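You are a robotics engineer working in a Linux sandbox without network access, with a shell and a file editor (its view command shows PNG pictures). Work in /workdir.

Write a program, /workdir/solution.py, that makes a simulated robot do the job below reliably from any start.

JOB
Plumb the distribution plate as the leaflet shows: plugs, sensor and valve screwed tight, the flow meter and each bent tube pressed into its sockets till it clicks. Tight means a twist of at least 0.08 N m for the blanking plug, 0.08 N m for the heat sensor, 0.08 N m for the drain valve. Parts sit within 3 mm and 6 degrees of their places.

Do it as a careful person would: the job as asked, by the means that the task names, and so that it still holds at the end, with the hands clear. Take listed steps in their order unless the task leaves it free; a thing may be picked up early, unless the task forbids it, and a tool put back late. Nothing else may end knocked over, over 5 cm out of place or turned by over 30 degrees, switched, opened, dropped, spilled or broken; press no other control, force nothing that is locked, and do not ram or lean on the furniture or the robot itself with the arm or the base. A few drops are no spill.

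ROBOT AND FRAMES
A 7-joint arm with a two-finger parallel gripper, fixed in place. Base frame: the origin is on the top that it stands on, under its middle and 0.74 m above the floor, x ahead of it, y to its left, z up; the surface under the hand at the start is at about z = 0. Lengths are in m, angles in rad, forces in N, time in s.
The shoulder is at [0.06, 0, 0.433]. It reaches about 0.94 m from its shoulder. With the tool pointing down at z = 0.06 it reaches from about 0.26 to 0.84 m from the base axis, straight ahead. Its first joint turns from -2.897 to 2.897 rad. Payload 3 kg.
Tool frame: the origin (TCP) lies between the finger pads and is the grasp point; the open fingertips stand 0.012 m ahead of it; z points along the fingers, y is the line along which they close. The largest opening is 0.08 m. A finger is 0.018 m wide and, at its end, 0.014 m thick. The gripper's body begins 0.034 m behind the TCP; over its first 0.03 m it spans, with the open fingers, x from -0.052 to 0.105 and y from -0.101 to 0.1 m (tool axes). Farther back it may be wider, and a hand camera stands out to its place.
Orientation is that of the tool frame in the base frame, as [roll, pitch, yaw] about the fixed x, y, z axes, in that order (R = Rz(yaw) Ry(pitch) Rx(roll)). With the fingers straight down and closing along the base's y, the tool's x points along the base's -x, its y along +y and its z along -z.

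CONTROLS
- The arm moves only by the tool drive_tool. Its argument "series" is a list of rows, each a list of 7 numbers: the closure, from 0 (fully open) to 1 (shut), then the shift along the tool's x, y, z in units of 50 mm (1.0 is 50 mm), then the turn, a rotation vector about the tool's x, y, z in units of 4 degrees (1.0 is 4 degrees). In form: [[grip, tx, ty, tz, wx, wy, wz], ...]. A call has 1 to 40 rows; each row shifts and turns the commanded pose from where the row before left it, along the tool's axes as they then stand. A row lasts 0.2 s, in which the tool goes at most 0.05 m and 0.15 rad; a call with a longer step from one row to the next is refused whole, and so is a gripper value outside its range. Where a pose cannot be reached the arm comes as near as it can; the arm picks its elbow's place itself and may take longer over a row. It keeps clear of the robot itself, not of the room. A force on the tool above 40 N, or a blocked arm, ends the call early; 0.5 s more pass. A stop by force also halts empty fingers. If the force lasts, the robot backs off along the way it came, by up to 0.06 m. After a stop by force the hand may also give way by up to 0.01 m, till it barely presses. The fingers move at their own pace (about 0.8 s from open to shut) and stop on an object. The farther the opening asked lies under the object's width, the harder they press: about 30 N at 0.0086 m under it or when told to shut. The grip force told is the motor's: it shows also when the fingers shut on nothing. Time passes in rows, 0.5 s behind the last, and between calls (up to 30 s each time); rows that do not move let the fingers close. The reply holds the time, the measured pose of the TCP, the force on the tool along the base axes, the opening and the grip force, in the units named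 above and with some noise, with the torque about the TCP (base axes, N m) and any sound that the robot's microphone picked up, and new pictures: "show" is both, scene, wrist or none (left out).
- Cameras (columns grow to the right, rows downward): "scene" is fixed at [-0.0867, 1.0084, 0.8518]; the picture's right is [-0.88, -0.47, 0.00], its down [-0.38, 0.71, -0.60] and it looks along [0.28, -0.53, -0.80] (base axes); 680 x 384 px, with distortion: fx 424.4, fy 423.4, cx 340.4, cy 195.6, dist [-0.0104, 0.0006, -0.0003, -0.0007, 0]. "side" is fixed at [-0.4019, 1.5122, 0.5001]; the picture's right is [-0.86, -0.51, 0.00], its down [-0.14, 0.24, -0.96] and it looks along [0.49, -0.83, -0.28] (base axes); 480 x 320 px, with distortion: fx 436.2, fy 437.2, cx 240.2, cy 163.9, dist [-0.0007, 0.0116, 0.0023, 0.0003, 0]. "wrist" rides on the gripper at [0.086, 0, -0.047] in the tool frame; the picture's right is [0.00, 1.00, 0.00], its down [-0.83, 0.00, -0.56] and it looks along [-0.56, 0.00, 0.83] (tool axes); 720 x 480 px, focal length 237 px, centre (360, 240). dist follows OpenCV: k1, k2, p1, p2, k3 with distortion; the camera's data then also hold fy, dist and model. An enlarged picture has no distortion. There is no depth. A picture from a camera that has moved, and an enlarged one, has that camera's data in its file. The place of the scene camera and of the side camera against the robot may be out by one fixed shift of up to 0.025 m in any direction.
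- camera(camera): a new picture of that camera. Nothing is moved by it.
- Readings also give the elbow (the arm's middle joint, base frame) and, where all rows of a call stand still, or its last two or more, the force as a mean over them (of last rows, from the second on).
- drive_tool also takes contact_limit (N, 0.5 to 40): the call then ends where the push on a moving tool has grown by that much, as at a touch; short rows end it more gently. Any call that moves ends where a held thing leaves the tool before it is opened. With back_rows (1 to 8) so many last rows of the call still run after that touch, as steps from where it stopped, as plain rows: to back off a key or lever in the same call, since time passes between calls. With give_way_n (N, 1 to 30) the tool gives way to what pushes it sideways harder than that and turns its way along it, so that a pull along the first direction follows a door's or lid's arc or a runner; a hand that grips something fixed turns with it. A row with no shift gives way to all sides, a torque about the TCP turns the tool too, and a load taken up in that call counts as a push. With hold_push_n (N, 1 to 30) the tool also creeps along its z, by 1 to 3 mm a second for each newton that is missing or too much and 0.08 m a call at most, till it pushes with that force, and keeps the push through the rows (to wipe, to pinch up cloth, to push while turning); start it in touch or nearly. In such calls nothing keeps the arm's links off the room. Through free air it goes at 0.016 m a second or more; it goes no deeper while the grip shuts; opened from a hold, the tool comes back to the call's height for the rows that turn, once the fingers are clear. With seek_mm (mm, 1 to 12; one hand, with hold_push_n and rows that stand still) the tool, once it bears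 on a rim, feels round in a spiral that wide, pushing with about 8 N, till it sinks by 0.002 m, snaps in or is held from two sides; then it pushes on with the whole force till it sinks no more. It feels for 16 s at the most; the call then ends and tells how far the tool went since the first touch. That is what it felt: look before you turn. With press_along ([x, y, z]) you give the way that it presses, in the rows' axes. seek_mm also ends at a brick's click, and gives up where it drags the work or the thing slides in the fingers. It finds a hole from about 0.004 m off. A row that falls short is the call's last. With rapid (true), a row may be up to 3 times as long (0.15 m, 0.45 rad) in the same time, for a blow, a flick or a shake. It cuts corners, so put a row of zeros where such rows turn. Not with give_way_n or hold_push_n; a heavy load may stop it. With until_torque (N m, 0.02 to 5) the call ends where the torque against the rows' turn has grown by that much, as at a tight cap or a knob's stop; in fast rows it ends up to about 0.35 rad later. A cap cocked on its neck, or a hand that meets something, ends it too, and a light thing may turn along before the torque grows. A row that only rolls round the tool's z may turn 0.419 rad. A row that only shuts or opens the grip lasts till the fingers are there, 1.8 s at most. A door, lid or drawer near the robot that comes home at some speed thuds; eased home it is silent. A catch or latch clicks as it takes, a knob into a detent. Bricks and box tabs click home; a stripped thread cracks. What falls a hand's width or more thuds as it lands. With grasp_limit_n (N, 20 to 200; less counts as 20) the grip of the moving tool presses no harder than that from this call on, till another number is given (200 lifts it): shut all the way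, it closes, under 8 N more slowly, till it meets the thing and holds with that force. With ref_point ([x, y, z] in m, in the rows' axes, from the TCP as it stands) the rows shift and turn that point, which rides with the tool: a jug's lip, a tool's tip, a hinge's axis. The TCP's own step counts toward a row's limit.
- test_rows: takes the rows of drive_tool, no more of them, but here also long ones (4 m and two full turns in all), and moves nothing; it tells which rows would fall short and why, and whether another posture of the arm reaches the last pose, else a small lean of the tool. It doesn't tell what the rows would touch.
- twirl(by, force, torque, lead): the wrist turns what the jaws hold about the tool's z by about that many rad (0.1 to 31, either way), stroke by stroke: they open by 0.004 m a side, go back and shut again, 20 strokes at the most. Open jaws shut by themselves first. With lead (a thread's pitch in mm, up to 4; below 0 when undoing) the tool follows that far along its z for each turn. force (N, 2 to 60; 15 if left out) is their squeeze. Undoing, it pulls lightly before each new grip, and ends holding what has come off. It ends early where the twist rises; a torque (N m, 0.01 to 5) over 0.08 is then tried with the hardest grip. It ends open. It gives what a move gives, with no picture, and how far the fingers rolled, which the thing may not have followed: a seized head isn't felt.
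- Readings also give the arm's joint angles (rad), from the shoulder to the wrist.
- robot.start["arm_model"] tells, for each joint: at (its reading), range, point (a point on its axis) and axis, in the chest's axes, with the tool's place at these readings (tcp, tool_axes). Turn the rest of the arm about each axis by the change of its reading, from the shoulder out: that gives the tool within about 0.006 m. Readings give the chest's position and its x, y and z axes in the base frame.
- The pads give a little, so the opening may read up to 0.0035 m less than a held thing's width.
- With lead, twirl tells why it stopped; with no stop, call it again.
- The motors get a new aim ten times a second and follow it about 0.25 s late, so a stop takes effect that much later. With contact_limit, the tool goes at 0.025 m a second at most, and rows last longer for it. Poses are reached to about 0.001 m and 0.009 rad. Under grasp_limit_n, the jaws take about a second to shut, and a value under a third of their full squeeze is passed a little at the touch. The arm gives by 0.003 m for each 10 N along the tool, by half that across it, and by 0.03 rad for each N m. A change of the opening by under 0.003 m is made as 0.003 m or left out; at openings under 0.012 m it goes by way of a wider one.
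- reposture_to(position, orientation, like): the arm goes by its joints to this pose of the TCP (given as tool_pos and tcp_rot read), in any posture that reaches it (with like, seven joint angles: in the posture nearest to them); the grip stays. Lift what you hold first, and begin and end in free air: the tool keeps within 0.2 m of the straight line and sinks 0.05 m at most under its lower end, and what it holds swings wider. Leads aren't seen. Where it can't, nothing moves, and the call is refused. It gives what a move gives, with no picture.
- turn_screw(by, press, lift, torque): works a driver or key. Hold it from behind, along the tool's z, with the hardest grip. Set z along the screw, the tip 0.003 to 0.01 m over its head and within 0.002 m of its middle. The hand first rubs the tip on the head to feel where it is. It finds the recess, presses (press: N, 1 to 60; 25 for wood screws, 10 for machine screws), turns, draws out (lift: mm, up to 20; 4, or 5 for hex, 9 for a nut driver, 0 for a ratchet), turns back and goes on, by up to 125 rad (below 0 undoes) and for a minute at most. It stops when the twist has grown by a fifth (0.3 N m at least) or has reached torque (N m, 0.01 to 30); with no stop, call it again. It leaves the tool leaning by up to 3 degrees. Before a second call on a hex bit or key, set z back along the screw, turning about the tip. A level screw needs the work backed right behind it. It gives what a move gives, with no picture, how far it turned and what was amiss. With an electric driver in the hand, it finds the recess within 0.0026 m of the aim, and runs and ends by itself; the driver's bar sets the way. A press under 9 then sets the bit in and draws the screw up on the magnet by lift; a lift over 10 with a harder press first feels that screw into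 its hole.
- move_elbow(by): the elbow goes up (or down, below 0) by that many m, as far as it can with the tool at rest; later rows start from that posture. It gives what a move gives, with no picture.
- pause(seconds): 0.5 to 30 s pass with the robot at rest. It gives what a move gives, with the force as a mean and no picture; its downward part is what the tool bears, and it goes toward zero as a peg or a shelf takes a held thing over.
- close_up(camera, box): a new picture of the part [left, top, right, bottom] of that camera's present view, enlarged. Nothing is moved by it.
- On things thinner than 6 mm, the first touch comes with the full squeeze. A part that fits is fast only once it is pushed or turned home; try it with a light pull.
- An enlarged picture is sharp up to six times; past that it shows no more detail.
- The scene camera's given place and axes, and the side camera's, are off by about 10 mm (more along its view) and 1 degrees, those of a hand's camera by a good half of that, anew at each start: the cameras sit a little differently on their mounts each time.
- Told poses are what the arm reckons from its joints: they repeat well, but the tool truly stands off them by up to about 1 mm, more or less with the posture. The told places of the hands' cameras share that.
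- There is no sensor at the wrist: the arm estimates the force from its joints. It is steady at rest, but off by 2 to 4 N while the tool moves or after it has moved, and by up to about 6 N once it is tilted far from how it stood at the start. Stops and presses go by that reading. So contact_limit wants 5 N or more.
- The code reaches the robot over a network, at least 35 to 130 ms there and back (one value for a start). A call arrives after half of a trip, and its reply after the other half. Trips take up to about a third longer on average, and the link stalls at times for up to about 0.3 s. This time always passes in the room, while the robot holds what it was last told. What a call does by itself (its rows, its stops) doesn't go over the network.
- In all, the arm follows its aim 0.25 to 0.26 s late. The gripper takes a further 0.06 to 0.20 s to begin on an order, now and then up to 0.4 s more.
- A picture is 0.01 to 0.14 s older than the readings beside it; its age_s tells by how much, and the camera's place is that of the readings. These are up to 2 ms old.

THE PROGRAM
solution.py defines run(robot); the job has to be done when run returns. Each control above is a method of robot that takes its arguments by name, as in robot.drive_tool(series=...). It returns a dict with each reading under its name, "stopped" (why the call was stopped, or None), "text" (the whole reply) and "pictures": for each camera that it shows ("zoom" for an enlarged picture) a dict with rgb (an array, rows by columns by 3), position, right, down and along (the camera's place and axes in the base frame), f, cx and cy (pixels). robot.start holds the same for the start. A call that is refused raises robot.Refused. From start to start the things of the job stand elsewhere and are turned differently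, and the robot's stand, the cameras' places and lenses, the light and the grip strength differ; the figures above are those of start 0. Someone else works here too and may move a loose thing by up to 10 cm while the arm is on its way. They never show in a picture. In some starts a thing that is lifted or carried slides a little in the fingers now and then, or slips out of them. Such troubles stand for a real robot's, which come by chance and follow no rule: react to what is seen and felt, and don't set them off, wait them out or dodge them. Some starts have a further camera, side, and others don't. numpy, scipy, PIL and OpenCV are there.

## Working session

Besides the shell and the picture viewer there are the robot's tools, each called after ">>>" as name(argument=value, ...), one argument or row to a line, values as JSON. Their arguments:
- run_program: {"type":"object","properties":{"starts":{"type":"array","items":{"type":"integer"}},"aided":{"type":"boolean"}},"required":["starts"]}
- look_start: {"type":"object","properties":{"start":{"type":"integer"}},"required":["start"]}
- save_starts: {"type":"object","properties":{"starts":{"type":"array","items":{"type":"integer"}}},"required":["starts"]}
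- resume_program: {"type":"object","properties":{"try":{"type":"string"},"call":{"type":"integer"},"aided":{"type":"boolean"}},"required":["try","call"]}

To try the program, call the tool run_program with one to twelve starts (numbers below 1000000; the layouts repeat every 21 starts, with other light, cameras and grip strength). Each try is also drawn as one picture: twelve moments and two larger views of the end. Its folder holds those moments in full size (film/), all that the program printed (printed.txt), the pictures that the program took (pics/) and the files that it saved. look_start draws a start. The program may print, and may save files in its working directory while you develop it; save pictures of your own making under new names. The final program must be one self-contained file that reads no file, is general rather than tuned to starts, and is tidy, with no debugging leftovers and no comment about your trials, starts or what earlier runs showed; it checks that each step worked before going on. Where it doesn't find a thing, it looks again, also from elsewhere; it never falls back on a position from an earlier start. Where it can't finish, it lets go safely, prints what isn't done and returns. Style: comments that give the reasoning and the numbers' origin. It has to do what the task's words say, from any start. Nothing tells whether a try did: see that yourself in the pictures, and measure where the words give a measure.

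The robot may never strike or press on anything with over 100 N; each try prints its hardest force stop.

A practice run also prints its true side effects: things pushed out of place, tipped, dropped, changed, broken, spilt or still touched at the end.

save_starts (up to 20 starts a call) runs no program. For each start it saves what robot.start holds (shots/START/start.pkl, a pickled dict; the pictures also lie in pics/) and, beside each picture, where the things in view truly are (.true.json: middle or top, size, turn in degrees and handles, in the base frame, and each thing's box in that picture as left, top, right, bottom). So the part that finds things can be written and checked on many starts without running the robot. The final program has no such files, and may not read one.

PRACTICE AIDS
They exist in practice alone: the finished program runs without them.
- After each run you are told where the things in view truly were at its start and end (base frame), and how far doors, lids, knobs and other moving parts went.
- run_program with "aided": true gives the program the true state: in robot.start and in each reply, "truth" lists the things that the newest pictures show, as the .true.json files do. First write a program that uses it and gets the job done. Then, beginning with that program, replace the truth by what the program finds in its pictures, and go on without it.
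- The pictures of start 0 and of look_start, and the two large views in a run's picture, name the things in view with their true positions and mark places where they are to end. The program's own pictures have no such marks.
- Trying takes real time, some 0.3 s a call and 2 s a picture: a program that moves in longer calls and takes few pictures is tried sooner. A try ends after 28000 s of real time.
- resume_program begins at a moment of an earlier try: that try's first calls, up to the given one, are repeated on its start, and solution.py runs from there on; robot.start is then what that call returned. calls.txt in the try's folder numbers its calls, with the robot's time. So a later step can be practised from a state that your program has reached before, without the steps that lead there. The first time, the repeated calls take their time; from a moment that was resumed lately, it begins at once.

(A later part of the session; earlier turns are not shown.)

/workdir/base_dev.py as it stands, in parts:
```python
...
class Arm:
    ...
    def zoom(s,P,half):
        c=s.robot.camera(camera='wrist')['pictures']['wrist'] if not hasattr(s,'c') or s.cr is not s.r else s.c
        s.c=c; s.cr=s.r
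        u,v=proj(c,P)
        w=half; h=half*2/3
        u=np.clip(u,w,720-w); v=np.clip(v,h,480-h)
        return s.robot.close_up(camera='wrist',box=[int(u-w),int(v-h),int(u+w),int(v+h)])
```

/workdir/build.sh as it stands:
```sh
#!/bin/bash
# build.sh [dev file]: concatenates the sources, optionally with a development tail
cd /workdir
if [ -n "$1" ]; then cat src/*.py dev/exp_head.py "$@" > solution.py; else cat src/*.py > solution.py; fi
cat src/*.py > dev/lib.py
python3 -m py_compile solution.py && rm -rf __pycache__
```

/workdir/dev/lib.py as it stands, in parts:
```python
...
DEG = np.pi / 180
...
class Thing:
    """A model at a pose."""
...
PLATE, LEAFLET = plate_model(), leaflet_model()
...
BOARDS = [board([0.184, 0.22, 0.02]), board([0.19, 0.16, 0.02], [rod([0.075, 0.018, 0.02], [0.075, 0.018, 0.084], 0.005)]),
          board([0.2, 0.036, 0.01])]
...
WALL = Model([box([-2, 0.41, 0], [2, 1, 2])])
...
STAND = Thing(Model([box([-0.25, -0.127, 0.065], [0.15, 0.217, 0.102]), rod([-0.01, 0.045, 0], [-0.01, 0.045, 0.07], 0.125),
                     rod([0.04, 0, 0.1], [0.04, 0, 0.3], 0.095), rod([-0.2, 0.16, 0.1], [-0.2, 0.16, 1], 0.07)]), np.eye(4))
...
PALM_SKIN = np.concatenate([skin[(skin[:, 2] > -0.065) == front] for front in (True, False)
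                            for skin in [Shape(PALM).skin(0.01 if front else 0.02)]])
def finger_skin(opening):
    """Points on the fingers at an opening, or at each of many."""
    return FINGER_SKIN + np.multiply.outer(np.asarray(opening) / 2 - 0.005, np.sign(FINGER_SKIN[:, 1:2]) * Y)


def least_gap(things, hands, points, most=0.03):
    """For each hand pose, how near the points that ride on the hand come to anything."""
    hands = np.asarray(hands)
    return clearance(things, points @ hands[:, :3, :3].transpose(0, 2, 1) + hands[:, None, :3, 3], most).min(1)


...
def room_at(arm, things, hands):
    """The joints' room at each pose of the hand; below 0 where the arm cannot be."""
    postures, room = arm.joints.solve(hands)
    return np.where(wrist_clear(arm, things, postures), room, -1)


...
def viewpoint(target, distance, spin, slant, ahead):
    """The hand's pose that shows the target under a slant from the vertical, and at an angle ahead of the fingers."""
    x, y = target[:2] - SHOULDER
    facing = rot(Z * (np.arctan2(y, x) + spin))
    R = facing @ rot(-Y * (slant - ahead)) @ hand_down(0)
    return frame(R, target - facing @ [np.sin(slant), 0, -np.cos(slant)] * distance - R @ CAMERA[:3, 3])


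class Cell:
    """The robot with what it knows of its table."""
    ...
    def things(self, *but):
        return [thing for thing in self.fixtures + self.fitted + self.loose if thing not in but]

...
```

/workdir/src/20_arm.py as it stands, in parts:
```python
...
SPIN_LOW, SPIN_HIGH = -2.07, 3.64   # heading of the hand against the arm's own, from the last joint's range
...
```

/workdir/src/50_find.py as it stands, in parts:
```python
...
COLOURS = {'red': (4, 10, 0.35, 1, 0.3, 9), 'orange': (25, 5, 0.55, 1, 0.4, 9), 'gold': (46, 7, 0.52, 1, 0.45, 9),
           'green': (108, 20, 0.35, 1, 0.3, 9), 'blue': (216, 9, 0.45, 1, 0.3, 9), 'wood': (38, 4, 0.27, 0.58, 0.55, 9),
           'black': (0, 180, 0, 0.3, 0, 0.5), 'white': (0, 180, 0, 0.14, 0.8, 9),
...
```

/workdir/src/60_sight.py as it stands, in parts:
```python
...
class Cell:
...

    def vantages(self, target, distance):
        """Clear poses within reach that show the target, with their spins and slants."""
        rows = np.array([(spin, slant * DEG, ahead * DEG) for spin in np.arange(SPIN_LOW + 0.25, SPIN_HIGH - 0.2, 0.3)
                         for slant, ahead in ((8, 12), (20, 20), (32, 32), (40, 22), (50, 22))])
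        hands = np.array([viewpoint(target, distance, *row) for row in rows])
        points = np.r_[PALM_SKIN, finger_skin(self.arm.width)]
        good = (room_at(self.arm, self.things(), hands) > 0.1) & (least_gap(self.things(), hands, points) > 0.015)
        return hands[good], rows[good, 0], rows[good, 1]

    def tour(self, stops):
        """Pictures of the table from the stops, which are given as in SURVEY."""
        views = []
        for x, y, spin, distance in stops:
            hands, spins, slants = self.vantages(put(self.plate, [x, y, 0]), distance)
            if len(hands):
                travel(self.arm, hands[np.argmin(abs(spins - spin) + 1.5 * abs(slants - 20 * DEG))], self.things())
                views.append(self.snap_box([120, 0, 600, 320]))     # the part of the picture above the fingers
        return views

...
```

>>> run_program(
  starts=[21,22,23,24,25,26,27,28,29,30,31],
  aided=true,
)

```text
start 21: the program ran to its end; ended at 171 s after 118 calls; force stops 0; side effects: none; picture: runs/018_start21/film.png
truly, at the start (base frame, m): blanking plug middle [0.449, 0.419, 0.008], turned -161.0 degrees; blanking plug middle [0.448, 0.339, 0.008], turned -145.0 degrees; blanking plug middle [0.352, 0.007, 0.008], turned 16.0 degrees; heat sensor middle [0.224, 0.291, 0.014], turned 17.0 degrees; drain valve middle [0.19, 0.09, 0.024], turned 90.0 degrees; flow meter middle [0.453, 0.231, 0.014], turned 86.0 degrees; red bent tube middle [0.478, 0.153, 0.025], turned -45.0 degrees; white bent tube middle [0.054, 0.312, 0.026], turned 137.0 degrees; blue bent tube middle [0.444, 0.556, 0.025], turned -9.0 degrees; gold bent tube middle [0.169, 0.599, 0.037], turned 1.0 degrees; green bent tube middle [0.28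, 0.757, 0.04], turned -18.0 degrees; orange bent tube middle [0.316, 0.124, 0.051], turned -90.0 degrees; silver bent tube middle [0.281, 0.804, 0.052], turned 34.0 degrees; leaflet middle [0.583, 0.418, 0.133], turned -90.0 degrees
truly, at the end (base frame, m): blanking plug middle [0.449, 0.419, 0.008], turned -161.0 degrees; blanking plug middle [0.448, 0.339, 0.008], turned -145.0 degrees; blanking plug middle [0.352, 0.007, 0.008], turned 16.0 degrees; drain valve middle [0.19, 0.09, 0.024], turned 90.0 degrees; flow meter middle [0.453, 0.231, 0.014], turned 86.0 degrees; red bent tube middle [0.478, 0.153, 0.025], turned -45.0 degrees; white bent tube middle [0.054, 0.312, 0.026], turned 137.0 degrees; blue bent tube middle [0.444, 0.556, 0.025], turned -9.0 degrees; gold bent tube middle [0.169, 0.599, 0.037], turned 1.0 degrees; green bent tube middle [0.28, 0.757, 0.04], turned -18.0 degrees; orange bent tube middle [0.316, 0.124, 0.051], turned -90.0 degrees; silver bent tube middle [0.281, 0.804, 0.052], turned 34.0 degrees; thumb nut middle [0.28, 0.952, 0.012], turned 90.0 degrees; mounting spring middle [0.24, 0.952, 0.013], turned -90.0 degrees; block barb middle [0.195, 0.955, 0.02], turned 90.0 degrees; thumb nut middle [0.28, 0.994, 0.012], turned 90.0 degrees
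survey 16 77.49835729598999 37.5
13 227.95706963539124 170.6

start 22: the program ran to its end; ended at 178 s after 116 calls; force stops 0; side effects: none; picture: runs/018_start22/film.png
truly, at the start (base frame, m): blanking plug middle [0.101, 0.494, 0.008], turned 131.0 degrees; blanking plug middle [0.451, 0.322, 0.008], turned -56.0 degrees; blanking plug middle [0.05, 0.39, 0.008], turned 41.0 degrees; heat sensor middle [0.449, 0.27, 0.014], turned -168.0 degrees; drain valve middle [0.226, 0.284, 0.019], turned -118.0 degrees; flow meter middle [0.439, 0.13, 0.022], turned 166.0 degrees; red bent tube middle [0.31, 0.25, 0.029], turned 0.0 degrees; white bent tube middle [0.3, 0.2, 0.03], turned -45.0 degrees; blue bent tube middle [0.422, 0.57, 0.025], turned -7.0 degrees; gold bent tube middle [0.195, 0.596, 0.037], turned -171.0 degrees; green bent tube middle [0.28, 0.757, 0.04], turned -18.0 degrees; orange bent tube middle [0.316, 0.124, 0.051], turned -90.0 degrees; silver bent tube middle [0.281, 0.804, 0.052], turned 34.0 degrees; leaflet middle [0.578, 0.467, 0.133], turned -89.0 degrees
truly, at the end (base frame, m): blanking plug middle [0.101, 0.494, 0.008], turned 131.0 degrees; blanking plug middle [0.451, 0.322, 0.008], turned -56.0 degrees; blanking plug middle [0.05, 0.39, 0.008], turned 41.0 degrees; heat sensor middle [0.449, 0.27, 0.014], turned -168.0 degrees; drain valve middle [0.226, 0.284, 0.019], turned -118.0 degrees; flow meter middle [0.439, 0.13, 0.022], turned 166.0 degrees; red bent tube middle [0.31, 0.25, 0.029], turned 0.0 degrees; white bent tube middle [0.3, 0.2, 0.03], turned -45.0 degrees; blue bent tube middle [0.422, 0.57, 0.025], turned -7.0 degrees; gold bent tube middle [0.195, 0.596, 0.037],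 turned -171.0 degrees; green bent tube middle [0.28, 0.757, 0.04], turned -18.0 degrees; orange bent tube middle [0.316, 0.124, 0.051], turned -90.0 degrees; silver bent tube middle [0.281, 0.804, 0.052], turned 34.0 degrees; thumb nut middle [0.28, 0.952, 0.012], turned 90.0 degrees; mounting spring middle [0.24, 0.952, 0.013], turned -90.0 degrees; block barb middle [0.195, 0.955, 0.02], turned 90.0 degrees
survey 16 70.60451436042786 38.4
13 221.54542660713196 177.6

start 23: the program ran to its end; ended at 144 s after 108 calls; force stops 0; side effects: none; picture: runs/018_start23/film.png
truly, at the start (base frame, m): blanking plug middle [0.284, 0.101, 0.008], turned 139.0 degrees; blanking plug middle [0.356, 0.04, 0.008], turned -29.0 degrees; blanking plug middle [0.26, -0.219, 0.008], turned 70.0 degrees; heat sensor middle [0.226, -0.042, 0.02], turned 45.0 degrees; drain valve middle [0.198, -0.071, 0.024], turned 45.0 degrees; flow meter middle [0.463, -0.176, 0.014], turned -162.0 degrees; red bent tube middle [0.366, 0.258, 0.025], turned 88.0 degrees; white bent tube middle [0.52, -0.054, 0.026], turned 177.0 degrees; blue bent tube middle [0.665, 0.269, 0.029], turned -135.0 degrees; gold bent tube middle [0.55, 0.275, 0.037], turned 144.0 degrees; green bent tube middle [0.647, 0.086, 0.036], turned -143.0 degrees; orange bent tube middle [0.311, -0.136, 0.051], turned -135.0 degrees; silver bent tube middle [0.767, 0.369, 0.052], turned -11.0 degrees; leaflet middle [0.725, -0.088, 0.133], turned -134.0 degrees
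truly, at the end (base frame, m): blanking plug middle [0.284, 0.101, 0.008], turned 139.0 degrees; blanking plug middle [0.356, 0.04, 0.008], turned -29.0 degrees; blanking plug middle [0.26, -0.219, 0.008], turned 70.0 degrees; heat sensor middle [0.226, -0.042, 0.02], turned 45.0 degrees; drain valve middle [0.198, -0.071, 0.024], turned 45.0 degrees; flow meter middle [0.463, -0.176, 0.014], turned -162.0 degrees; red bent tube middle [0.366, 0.258, 0.025], turned 88.0 degrees; white bent tube middle [0.52, -0.054, 0.026], turned 177.0 degrees; blue bent tube middle [0.665, 0.269, 0.029], turned -135.0 degrees; gold bent tube middle [0.55, 0.275, 0.037], turned 144.0 degrees; green bent tube middle [0.647, 0.086, 0.036], turned -143.0 degrees; orange bent tube middle [0.311, -0.136, 0.051], turned -135.0 degrees; silver bent tube middle [0.767, 0.369, 0.052], turned -11.0 degrees; thumb nut middle [0.871, 0.475, 0.012], turned 45.0 degrees; mounting spring middle [0.843, 0.503, 0.013], turned -135.0 degrees; block barb middle [0.813, 0.537, 0.02], turned 45.0 degrees
survey 16 76.8272316455841 36.0
drain valve the drain valve cannot be looked at
13 206.08950924873352 143.9

start 24: the program ran to its end; ended at 153 s after 118 calls; force stops 0; side effects: none; picture: runs/018_start24/film.png
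truly, at the start (base frame, m): blanking plug middle [0.483, 0.181, 0.008], turned -37.0 degrees; blanking plug middle [0.111, 0.326, 0.008], turned -39.0 degrees; blanking plug middle [0.19, 0.17, 0.013], turned 90.0 degrees; heat sensor middle [0.407, 0.32, 0.014], turned 39.0 degrees; drain valve middle [0.127, 0.477, 0.019], turned 87.0 degrees; flow meter middle [0.453, 0.049, 0.021], turned -141.0 degrees; red bent tube middle [0.242, 0.261, 0.025], turned 75.0 degrees; white bent tube middle [0.404, 0.402, 0.026], turned 62.0 degrees; blue bent tube middle [0.28, 0.66, 0.029], turned -90.0 degrees; gold bent tube middle [0.272, 0.709, 0.041], turned -27.0 degrees; green bent tube middle [0.28, 0.757, 0.04], turned -18.0 degrees; orange bent tube middle [0.316, 0.124, 0.051], turned -90.0 degrees; silver bent tube middle [0.281, 0.804, 0.052], turned 34.0 degrees; leaflet middle [0.576, 0.444, 0.133], turned -91.0 degrees
truly, at the end (base frame, m): blanking plug middle [0.483, 0.181, 0.008], turned -37.0 degrees; blanking plug middle [0.111, 0.326, 0.008], turned -39.0 degrees; blanking plug middle [0.19, 0.17, 0.013], turned 90.0 degrees; heat sensor middle [0.407, 0.32, 0.014], turned 39.0 degrees; drain valve middle [0.127, 0.477, 0.019], turned 87.0 degrees; flow meter middle [0.453, 0.049, 0.021], turned -141.0 degrees; red bent tube middle [0.242, 0.261, 0.025], turned 75.0 degrees; white bent tube middle [0.404, 0.402, 0.026], turned 62.0 degrees; blue bent tube middle [0.28, 0.66, 0.029], turned -90.0 degrees; gold bent tube middle [0.272, 0.709, 0.041], turned -27.0 degrees; green bent tube middle [0.28, 0.757, 0.04], turned -18.0 degrees; orange bent tube middle [0.316, 0.124, 0.051], turned -90.0 degrees; silver bent tube middle [0.281, 0.804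, 0.052], turned 34.0 degrees; thumb nut middle [0.28, 0.952, 0.012], turned 90.0 degrees; mounting spring middle [0.24, 0.952, 0.013], turned -90.0 degrees; block barb middle [0.195, 0.955, 0.02], turned 90.0 degrees
survey 16 79.591557264328 37.5
13 219.09245586395264 153.0

start 25: the program ran to its end; ended at 155 s after 113 calls; force stops 0; side effects: none; picture: runs/018_start25/film.png
truly, at the start (base frame, m): blanking plug middle [0.406, 0.299, 0.008], turned 88.0 degrees; blanking plug middle [0.085, 0.408, 0.008], turned 18.0 degrees; blanking plug middle [0.443, 0.149, 0.008], turned -84.0 degrees; heat sensor middle [0.458, 0.113, 0.014], turned 0.0 degrees; drain valve middle [0.19, -0.01, 0.024], turned 90.0 degrees; flow meter middle [0.427, 0.374, 0.021], turned 153.0 degrees; red bent tube middle [0.126, 0.297, 0.025], turned -72.0 degrees; white bent tube middle [0.403, 0.23, 0.026], turned -174.0 degrees; blue bent tube middle [0.259, 0.517, 0.028], turned -88.0 degrees; gold bent tube middle [0.272, 0.609, 0.041], turned -27.0 degrees; green bent tube middle [0.281, 0.657, 0.04], turned -18.0 degrees; orange bent tube middle [0.316, 0.024, 0.051], turned -90.0 degrees; silver bent tube middle [0.281, 0.704, 0.052], turned 34.0 degrees; leaflet middle [0.581, 0.366, 0.133], turned -90.0 degrees
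truly, at the end (base frame, m): blanking plug middle [0.406, 0.299, 0.008], turned 88.0 degrees; blanking plug middle [0.085, 0.408, 0.008], turned 18.0 degrees; blanking plug middle [0.443, 0.149, 0.008], turned -84.0 degrees; heat sensor middle [0.458, 0.113, 0.014], turned 0.0 degrees; drain valve middle [0.19, -0.01, 0.024], turned 90.0 degrees; flow meter middle [0.427, 0.374, 0.021], turned 153.0 degrees; red bent tube middle [0.126, 0.297, 0.025], turned -72.0 degrees; white bent tube middle [0.403, 0.23, 0.026], turned -174.0 degrees; blue bent tube middle [0.259, 0.517, 0.028], turned -88.0 degrees; gold bent tube middle [0.272, 0.609, 0.041], turned -27.0 degrees; green bent tube middle [0.281, 0.657, 0.04], turned -18.0 degrees; orange bent tube middle [0.316, 0.024, 0.051], turned -90.0 degrees; silver bent tube middle [0.281, 0.704, 0.052], turned 34.0 degrees; thumb nut middle [0.28, 0.852, 0.012], turned 90.0 degrees; mounting spring middle [0.24, 0.852, 0.013], turned -90.0 degrees; block barb middle [0.195, 0.855, 0.02], turned 90.0 degrees
survey 16 73.2820680141449 37.5
drain valve the drain valve cannot be looked at
13 211.95227980613708 155.2

start 26: the program ran to its end; ended at 167 s after 119 calls; force stops 0; side effects: none; picture: runs/018_start26/film.png
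truly, at the start (base frame, m): blanking plug middle [0.31, -0.112, 0.008], turned -145.0 degrees; blanking plug middle [0.074, -0.225, 0.008], turned -176.0 degrees; blanking plug middle [0.251, -0.14, 0.008], turned 165.0 degrees; heat sensor middle [0.376, -0.078, 0.014], turned -29.0 degrees; drain valve middle [0.165, -0.497, 0.019], turned 16.0 degrees; flow meter middle [0.536, -0.42, 0.021], turned 19.0 degrees; red bent tube middle [0.215, -0.482, 0.025], turned 72.0 degrees; white bent tube middle [0.2, -0.3, 0.03], turned -135.0 degrees; blue bent tube middle [0.66, -0.28, 0.029], turned -180.0 degrees; gold bent tube middle [0.709, -0.272, 0.041], turned -117.0 degrees; green bent tube middle [0.757, -0.281, 0.04], turned -108.0 degrees; orange bent tube middle [0.351, -0.411, 0.034], turned 89.0 degrees; silver bent tube middle [0.804, -0.281, 0.052], turned -56.0 degrees; leaflet middle [0.455, -0.574, 0.133], turned -180.0 degrees
truly, at the end (base frame, m): blanking plug middle [0.31, -0.112, 0.008], turned -145.0 degrees; blanking plug middle [0.074, -0.225, 0.008], turned -176.0 degrees; blanking plug middle [0.251, -0.14, 0.008], turned 165.0 degrees; heat sensor middle [0.376, -0.078, 0.014], turned -29.0 degrees; drain valve middle [0.165, -0.497, 0.019], turned 16.0 degrees; flow meter middle [0.536, -0.42, 0.021], turned 19.0 degrees; red bent tube middle [0.215, -0.482, 0.025], turned 72.0 degrees; white bent tube middle [0.2, -0.3, 0.03], turned -135.0 degrees; blue bent tube middle [0.66, -0.28, 0.029], turned -180.0 degrees; gold bent tube middle [0.709, -0.272, 0.041], turned -117.0 degrees; green bent tube middle [0.757, -0.281, 0.04], turned -108.0 degrees; orange bent tube middle [0.351, -0.411, 0.034], turned 89.0 degrees; silver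 bent tube middle [0.804, -0.281, 0.052], turned -56.0 degrees; thumb nut middle [0.952, -0.28, 0.012], turned 0.0 degrees; mounting spring middle [0.952, -0.24, 0.013], turned -180.0 degrees; block barb middle [0.955, -0.195, 0.02], turned 0.0 degrees
survey 16 78.2127993106842 36.8
13 230.22322988510132 166.6

start 27: the program ran to its end; ended at 162 s after 120 calls; force stops 0; side effects: none; picture: runs/018_start27/film.png
truly, at the start (base frame, m): blanking plug middle [0.232, 0.189, 0.008], turned 73.0 degrees; blanking plug middle [0.346, 0.279, 0.009], turned 179.0 degrees; blanking plug middle [0.41, 0.463, 0.008], turned 42.0 degrees; heat sensor middle [0.465, 0.131, 0.014], turned 106.0 degrees; drain valve middle [0.503, 0.053, 0.019], turned -53.0 degrees; flow meter middle [0.419, 0.309, 0.014], turned 170.0 degrees; red bent tube middle [0.476, 0.194, 0.025], turned 4.0 degrees; white bent tube middle [0.147, 0.321, 0.026], turned 63.0 degrees; blue bent tube middle [0.12, 0.6, 0.025], turned 166.0 degrees; gold bent tube middle [0.272, 0.709, 0.041], turned -27.0 degrees; green bent tube middle [0.281, 0.757, 0.04], turned -18.0 degrees; orange bent tube middle [0.316, 0.124, 0.051], turned -90.0 degrees; silver bent tube middle [0.281, 0.804, 0.052], turned 34.0 degrees; leaflet middle [0.582, 0.509, 0.133], turned -90.0 degrees
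truly, at the end (base frame, m): blanking plug middle [0.232, 0.189, 0.008], turned 73.0 degrees; blanking plug middle [0.346, 0.279, 0.009], turned 179.0 degrees; blanking plug middle [0.41, 0.463, 0.008], turned 42.0 degrees; heat sensor middle [0.465, 0.131, 0.014], turned 106.0 degrees; drain valve middle [0.503, 0.053, 0.019], turned -53.0 degrees; flow meter middle [0.419, 0.309, 0.014], turned 170.0 degrees; red bent tube middle [0.476, 0.194, 0.025], turned 4.0 degrees; white bent tube middle [0.147, 0.321, 0.026], turned 63.0 degrees; blue bent tube middle [0.12, 0.6, 0.025], turned 166.0 degrees; gold bent tube middle [0.272, 0.709, 0.041], turned -27.0 degrees; green bent tube middle [0.281, 0.757, 0.04], turned -18.0 degrees; orange bent tube middle [0.316, 0.124, 0.051], turned -90.0 degrees; silver bent tube middle [0.281, 0.804, 0.052], turned 34.0 degrees; thumb nut middle [0.28, 0.952, 0.012], turned 90.0 degrees; mounting spring middle [0.24, 0.952, 0.013], turned -90.0 degrees; block barb middle [0.195, 0.955, 0.02], turned 90.0 degrees
survey 16 70.06041717529297 38.4
13 211.65415811538696 161.8

start 28: the program ran to its end; ended at 167 s after 120 calls; force stops 0; side effects: none; picture: runs/018_start28/film.png
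truly, at the start (base frame, m): blanking plug middle [0.427, -0.143, 0.008], turned 66.0 degrees; blanking plug middle [0.574, -0.019, 0.008], turned 115.0 degrees; heat sensor middle [0.309, 0.116, 0.014], turned -29.0 degrees; drain valve middle [0.206, -0.112, 0.019], turned 11.0 degrees; flow meter middle [0.202, 0.215, 0.021], turned -111.0 degrees; red bent tube middle [0.357, 0.204, 0.025], turned -69.0 degrees; white bent tube middle [0.366, -0.245, 0.026], turned -151.0 degrees; blue bent tube middle [0.594, 0.198, 0.029], turned -135.0 degrees; gold bent tube middle [0.623, 0.237, 0.041], turned -72.0 degrees; green bent tube middle [0.663, 0.266, 0.04], turned -63.0 degrees; orange bent tube middle [0.24, -0.207, 0.051], turned -135.0 degrees; silver bent tube middle [0.697, 0.298, 0.052], turned -11.0 degrees
truly, at the end (base frame, m): blanking plug middle [0.427, -0.143, 0.008], turned 66.0 degrees; blanking plug middle [0.574, -0.019, 0.008], turned 115.0 degrees; blanking plug middle [0.193, -0.336, 0.008], turned -112.0 degrees; heat sensor middle [0.309, 0.116, 0.014], turned -29.0 degrees; drain valve middle [0.206, -0.112, 0.019], turned 11.0 degrees; flow meter middle [0.202, 0.215, 0.021], turned -111.0 degrees; red bent tube middle [0.357, 0.204, 0.025], turned -69.0 degrees; white bent tube middle [0.366, -0.245, 0.026], turned -151.0 degrees; blue bent tube middle [0.594, 0.198, 0.029], turned -135.0 degrees; gold bent tube middle [0.623, 0.237, 0.041], turned -72.0 degrees; green bent tube middle [0.663, 0.266, 0.04], turned -63.0 degrees; orange bent tube middle [0.24, -0.207, 0.051], turned -135.0 degrees; silver bent tube middle [0.697, 0.298, 0.052], turned -11.0 degrees; drip towel middle [-0.217, -0.316, 0.02], its own corners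 [[-0.239, -0.255, 0.001], [-0.297, -0.358, 0.001], [-0.253, -0.413, 0.001], [-0.068, -0.302, 0.002]], 29% lying open
survey 16 78.3769919872284 37.5
13 230.2395212650299 167.1

start 29: the program crashed; ended at 37 s after 35 calls; force stops 0; side effects: none; picture: runs/018_start29/film.png
truly, at the start (base frame, m): blanking plug middle [0.323, 0.077, 0.01], turned -158.0 degrees; blanking plug middle [0.392, 0.015, 0.008], turned 172.0 degrees; blanking plug middle [0.363, -0.257, 0.008], turned 29.0 degrees; heat sensor middle [0.248, -0.204, 0.014], turned 100.0 degrees; drain valve middle [0.246, 0.127, 0.019], turned -173.0 degrees; flow meter middle [0.455, -0.189, 0.021], turned -144.0 degrees; red bent tube middle [0.52, -0.058, 0.025], turned 63.0 degrees; white bent tube middle [0.383, 0.201, 0.026], turned -23.0 degrees; blue bent tube middle [0.665, 0.269, 0.029], turned -135.0 degrees; gold bent tube middle [0.694, 0.308, 0.041], turned -72.0 degrees; green bent tube middle [0.733, 0.337, 0.04], turned -63.0 degrees; orange bent tube middle [0.311, -0.136, 0.051], turned -135.0 degrees; silver bent tube middle [0.767, 0.369, 0.052], turned -11.0 degrees
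truly, at the end (base frame, m): blanking plug middle [0.323, 0.077, 0.01], turned -158.0 degrees; blanking plug middle [0.363, -0.257, 0.008], turned 29.0 degrees; heat sensor middle [0.248, -0.204, 0.014], turned 100.0 degrees; drain valve middle [0.246, 0.127, 0.019], turned -173.0 degrees; flow meter middle [0.455, -0.189, 0.021], turned -144.0 degrees; red bent tube middle [0.52, -0.058, 0.025], turned 63.0 degrees; white bent tube middle [0.383, 0.201, 0.026], turned -23.0 degrees; blue bent tube middle [0.665, 0.269, 0.029], turned -135.0 degrees; gold bent tube middle [0.694, 0.308, 0.041], turned -72.0 degrees; green bent tube middle [0.733, 0.337, 0.04], turned -63.0 degrees; orange bent tube middle [0.311, -0.136, 0.051], turned -135.0 degrees; silver bent tube middle [0.767, 0.369, 0.052], turned -11.0 degrees; leaflet middle [0.728, -0.078, 0.133], turned -135.0 degrees
Traceback (most recent call last):
  File "solution.py", line 1328, in run
    V=c.survey();print('survey',len(V),time.time()-t0,c.arm.reply['t'])
  File "solution.py", line 1289, in survey
    *[find_board(model, views, self.plate) for model in BOARDS]]
      ~~~~~~~~~~^^^^^^^^^^^^^^^^^^^^^^^^^^
  File "solution.py", line 972, in find_board
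    raise Trouble('a rack does not show clearly')
<run_path>.Trouble: a rack does not show clearly

start 30: the program ran to its end; ended at 169 s after 122 calls; force stops 0; side effects: none; picture: runs/018_start30/film.png
truly, at the start (base frame, m): blanking plug middle [0.106, 0.465, 0.008], turned 31.0 degrees; blanking plug middle [0.393, 0.292, 0.008], turned 120.0 degrees; blanking plug middle [0.319, 0.023, 0.008], turned 60.0 degrees; heat sensor middle [0.143, 0.337, 0.014], turned -141.0 degrees; drain valve middle [0.469, 0.199, 0.019], turned -130.0 degrees; flow meter middle [0.452, 0.099, 0.014], turned -102.0 degrees; red bent tube middle [0.436, 0.31, 0.025], turned -105.0 degrees; white bent tube middle [0.3, 0.2, 0.03], turned -45.0 degrees; blue bent tube middle [0.414, 0.492, 0.025], turned -36.0 degrees; gold bent tube middle [0.161, 0.583, 0.04], turned -163.0 degrees; green bent tube middle [0.28, 0.757, 0.04], turned -18.0 degrees; orange bent tube middle [0.316, 0.124, 0.051], turned -90.0 degrees; silver bent tube middle [0.281, 0.804, 0.052], turned 34.0 degrees; leaflet middle [0.574, 0.455, 0.133], turned -90.0 degrees
truly, at the end (base frame, m): blanking plug middle [0.106, 0.465, 0.008], turned 31.0 degrees; blanking plug middle [0.393, 0.292, 0.008], turned 120.0 degrees; blanking plug middle [0.319, 0.023, 0.008], turned 60.0 degrees; heat sensor middle [0.143, 0.337, 0.014], turned -141.0 degrees; drain valve middle [0.469, 0.199, 0.019], turned -130.0 degrees; flow meter middle [0.452, 0.099, 0.014], turned -102.0 degrees; red bent tube middle [0.436, 0.31, 0.025], turned -105.0 degrees; white bent tube middle [0.3, 0.2, 0.03], turned -45.0 degrees; blue bent tube middle [0.414, 0.492, 0.025], turned -36.0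 degrees; gold bent tube middle [0.161, 0.583, 0.04], turned -163.0 degrees; green bent tube middle [0.28, 0.757, 0.04], turned -18.0 degrees; orange bent tube middle [0.316, 0.124, 0.051], turned -90.0 degrees; silver bent tube middle [0.281, 0.804, 0.052], turned 34.0 degrees; thumb nut middle [0.28, 0.952, 0.012], turned 90.0 degrees; mounting spring middle [0.24, 0.952, 0.013], turned -90.0 degrees; block barb middle [0.195, 0.955, 0.02], turned 90.0 degrees
survey 16 77.89291405677795 36.9
13 232.73471975326538 168.5

start 31: the program ran to its end; ended at 144 s after 113 calls; force stops 0; side effects: none; picture: runs/018_start31/film.png
truly, at the start (base frame, m): blanking plug middle [0.527, -0.102, 0.008], turned 154.0 degrees; blanking plug middle [0.235, -0.114, 0.008], turned 98.0 degrees; blanking plug middle [0.382, -0.04, 0.008], turned 25.0 degrees; heat sensor middle [0.13, -0.19, 0.02], turned 0.0 degrees; drain valve middle [0.09, -0.19, 0.024], turned 0.0 degrees; flow meter middle [0.177, -0.446, 0.014], turned 4.0 degrees; red bent tube middle [0.085, -0.403, 0.025], turned -39.0 degrees; white bent tube middle [0.402, -0.414, 0.026], turned -69.0 degrees; blue bent tube middle [0.66, -0.28, 0.029], turned 180.0 degrees; gold bent tube middle [0.579, -0.372, 0.037], turned 180.0 degrees; green bent tube middle [0.757, -0.281, 0.04], turned -108.0 degrees; orange bent tube middle [0.398, -0.127, 0.029], turned 47.0 degrees; silver bent tube middle [0.804, -0.281, 0.052], turned -56.0 degrees; leaflet middle [0.462, -0.573, 0.133], turned 180.0 degrees
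truly, at the end (base frame, m): blanking plug middle [0.527, -0.102, 0.008], turned 154.0 degrees; blanking plug middle [0.235, -0.114, 0.008], turned 98.0 degrees; blanking plug middle [0.382, -0.04, 0.008], turned 25.0 degrees; heat sensor middle [0.13, -0.19, 0.02], turned 0.0 degrees; drain valve middle [0.09, -0.19, 0.024], turned 0.0 degrees; flow meter middle [0.177, -0.446, 0.014], turned 4.0 degrees; red bent tube middle [0.085, -0.403, 0.025], turned -39.0 degrees; white bent tube middle [0.402, -0.414, 0.026], turned -69.0 degrees; blue bent tube middle [0.66, -0.28, 0.029], turned 180.0 degrees; gold bent tube middle [0.579, -0.372, 0.037], turned 180.0 degrees; green bent tube middle [0.757, -0.281, 0.04], turned -108.0 degrees; orange bent tube middle [0.398, -0.127, 0.029], turned 47.0 degrees; silver bent tube middle [0.804, -0.281, 0.052], turned -56.0 degrees; thumb nut middle [0.952, -0.28, 0.012], turned 0.0 degrees; mounting spring middle [0.952, -0.24, 0.013], turned -180.0 degrees; block barb middle [0.955, -0.195, 0.02], turned 0.0 degrees
survey 16 73.18496704101562 36.3
13 208.76486015319824 143.8
```

```bash
cd /workdir/dev; cat >> util.py <<'EOF'
class Fake:
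    class Refused(Exception): pass
    def __init__(s,start): s.start=start
def load(s,run=None):
    f=sorted(glob.glob(f'/workdir/runs/{run or "01[89]"}_start{s}/data.pkl'))[-1]
    d=pickle.load(open(f,'rb'));c=Cell(Fake(d['start']));c.seat.camera,c.seat.drift=d['seat'];c.plate=d['plate']
    c.fixtures=[Thing(m,p) for m,p in zip([STAND.model,WALL,PLATE,LEAFLET]+BOARDS,d['fix'])]
    return d,c
EOF
cat > w3.py <<'EOF'
from util import *
d,c=load(25)
t=np.array([.19,-.01,.024])
for dist in (.2,.26,.32):
  for sl,ah in ((20,20),(32,32),(40,40),(40,22),(50,22),(50,35),(45,10),(58,22),(30,8)):
    spins=np.arange(SPIN_LOW+.25,SPIN_HIGH-.2,.3)
    H=np.array([viewpoint(t,dist,s,sl*DEG,ah*DEG) for s in spins])
    r=room_at(c.arm,c.things(),H);g=least_gap(c.things(),H,np.r_[PALM_SKIN,finger_skin(.08)])
    print(dist,sl,ah,''.join('#' if a>.1 and b>.015 else 'r' if b>.015 else 'g' if a>.1 else '.' for a,b in zip(r,g)))
EOF
python3 w3.py; cd ..; python3 - <<'EOF'
import cv2,glob,numpy as np
f=sorted(glob.glob('runs/018_start29/pics/*zoom.png'))[1:]
ims=[cv2.resize(cv2.imread(x),(420,280),interpolation=cv2.INTER_AREA) for x in f]
cv2.imwrite('pics/a.png',np.vstack([np.hstack(ims[i:i+4]) for i in range(0,16,4)]))
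EOF
```

```text
0.2 20 20 ..................
0.2 32 32 ...............rrr
0.2 40 40 ..............rrrr
0.2 40 22 ..............rrrr
0.2 50 22 .............rrrrr
0.2 50 35 .............rrrrr
0.2 45 10 .............rrrrr
0.2 58 22 r...........rrr###
0.2 30 8 ...............rrr
0.26 20 20 ..................
0.26 32 32 ..............rrrr
0.26 40 40 .............rrrrr
0.26 40 22 .............rrrrr
0.26 50 22 r...........rrrr##
0.26 50 35 r...........rrrrrr
0.26 45 10 r...........rrr###
0.26 58 22 rr.........rr#####
0.26 30 8 ..............rrrr
0.32 20 20 ......r.......rrrr
0.32 32 32 r............rrrrr
0.32 40 40 r...........rrrrrr
0.32 40 22 r...........rrrrrr
0.32 50 22 rr.........rr#####
0.32 50 35 rr.........rrrrr##
0.32 45 10 rr.........rr#####
0.32 58 22 ##r.......rr######
0.32 30 8 r...........rrrrrr
```

View /workdir/pics/a.png

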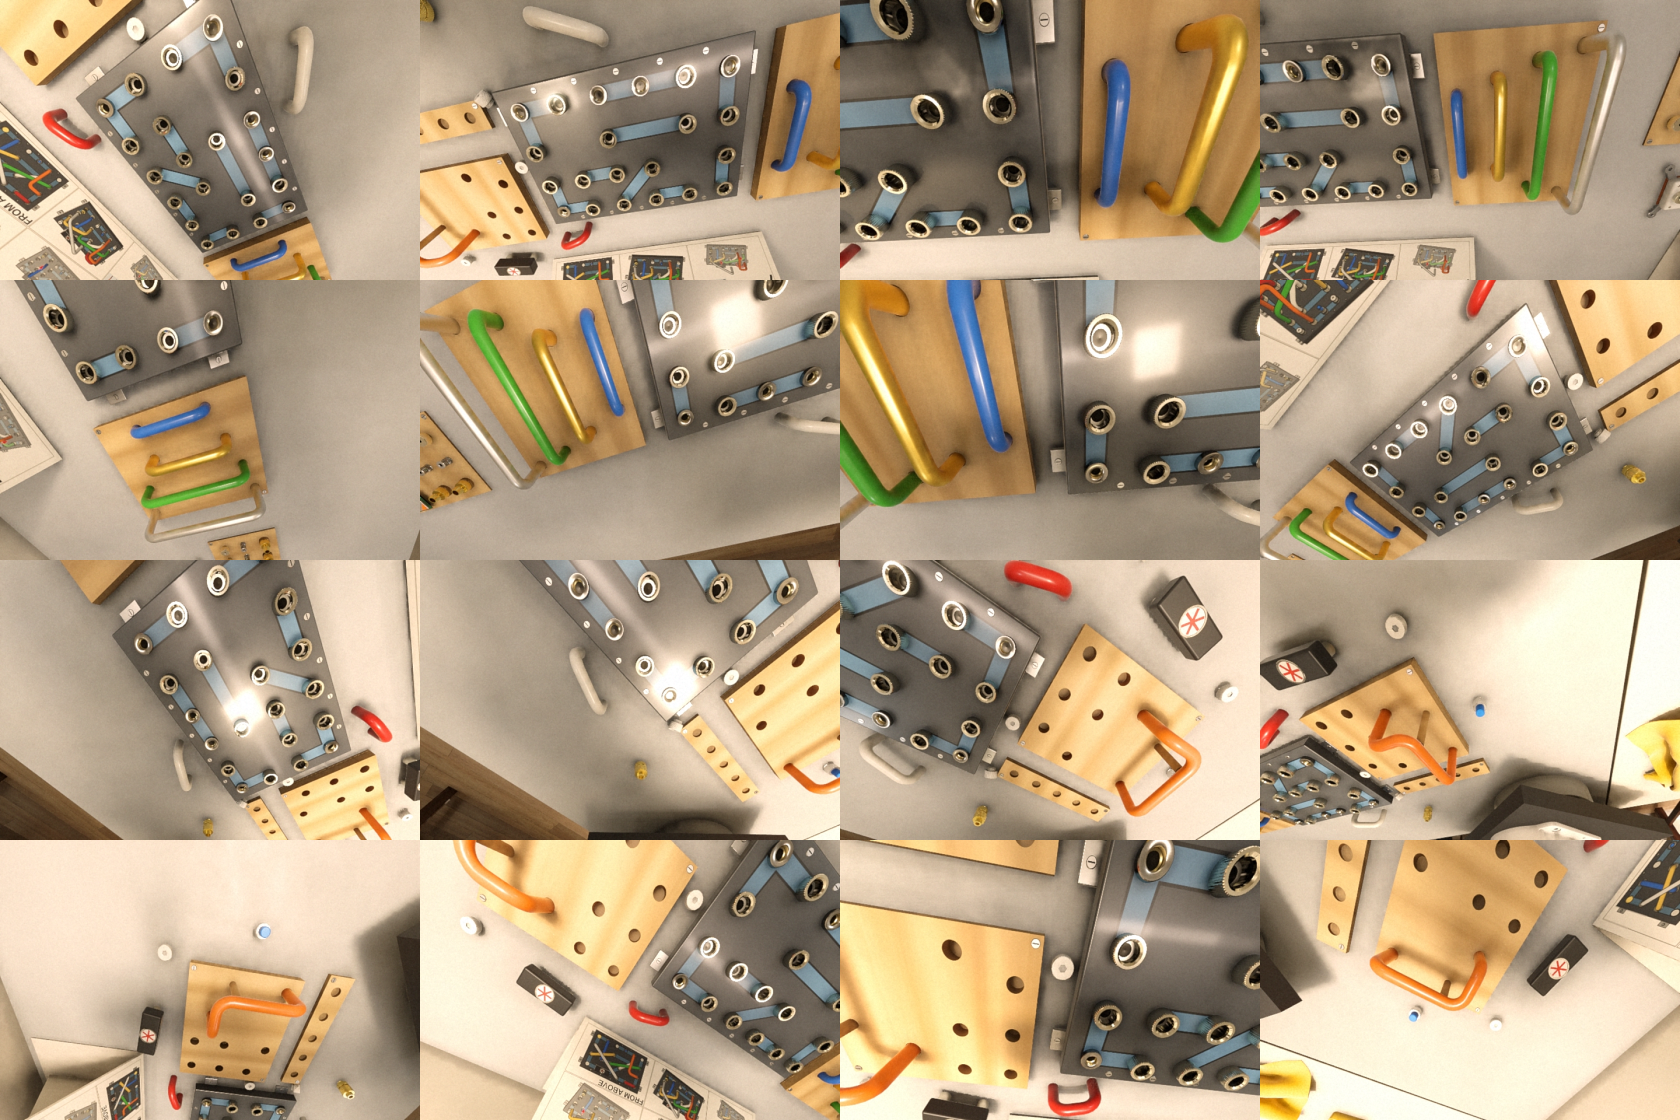

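```bash
cd /workdir; cat > dev/sub.py <<'EOF'
def sub(f,a,b):
    f='/workdir/'+f;s=open(f).read();assert a in s,(f,a);open(f,'w').write(s.replace(a,b))
def cut(f,a,b,new):
    f='/workdir/'+f;s=open(f).read();i=s.index(a);j=s.index(b,i) if b else len(s);open(f,'w').write(s[:i]+new+s[j:])
EOF
cd dev; python3 - <<'EOF'
from sub import *
sub('src/50_find.py',"'wood': (38, 4, 0.27, 0.58, 0.55, 9)","'wood': (44, 13, 0.24, 0.62, 0.55, 9)")
cut('src/60_sight.py','    def vantages(','    def tour(','''    def vantages(self, target, distance):
        """Clear poses within reach that show the target, with their spins and slants.

        Close to the robot's foot only far and slanting views are to be had, so these fill up a short list.
        """
        rows = np.array([(spin, slant * DEG, ahead * DEG) for spin in np.arange(SPIN_LOW + 0.25, SPIN_HIGH - 0.2, 0.3)
                         for slant, ahead in ((8, 12), (20, 20), (32, 32), (40, 22), (50, 22), (45, 10))])
        points, found = np.r_[PALM_SKIN, finger_skin(self.arm.width)], []
        for more in 1, 1.3, 1.6:
            hands = np.array([viewpoint(target, distance * more, *row) for row in rows])
            good = (room_at(self.arm, self.things(), hands) > 0.1) & (least_gap(self.things(), hands, points) > 0.015)
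            found.append((hands[good], rows[good, 0], rows[good, 1]))
            if good.sum() >= 12:
                break
        return [np.concatenate(column) for column in zip(*found)]

''')
EOF
cd ..; ./build.sh dev/d1.py
```

```text
(no output)
```

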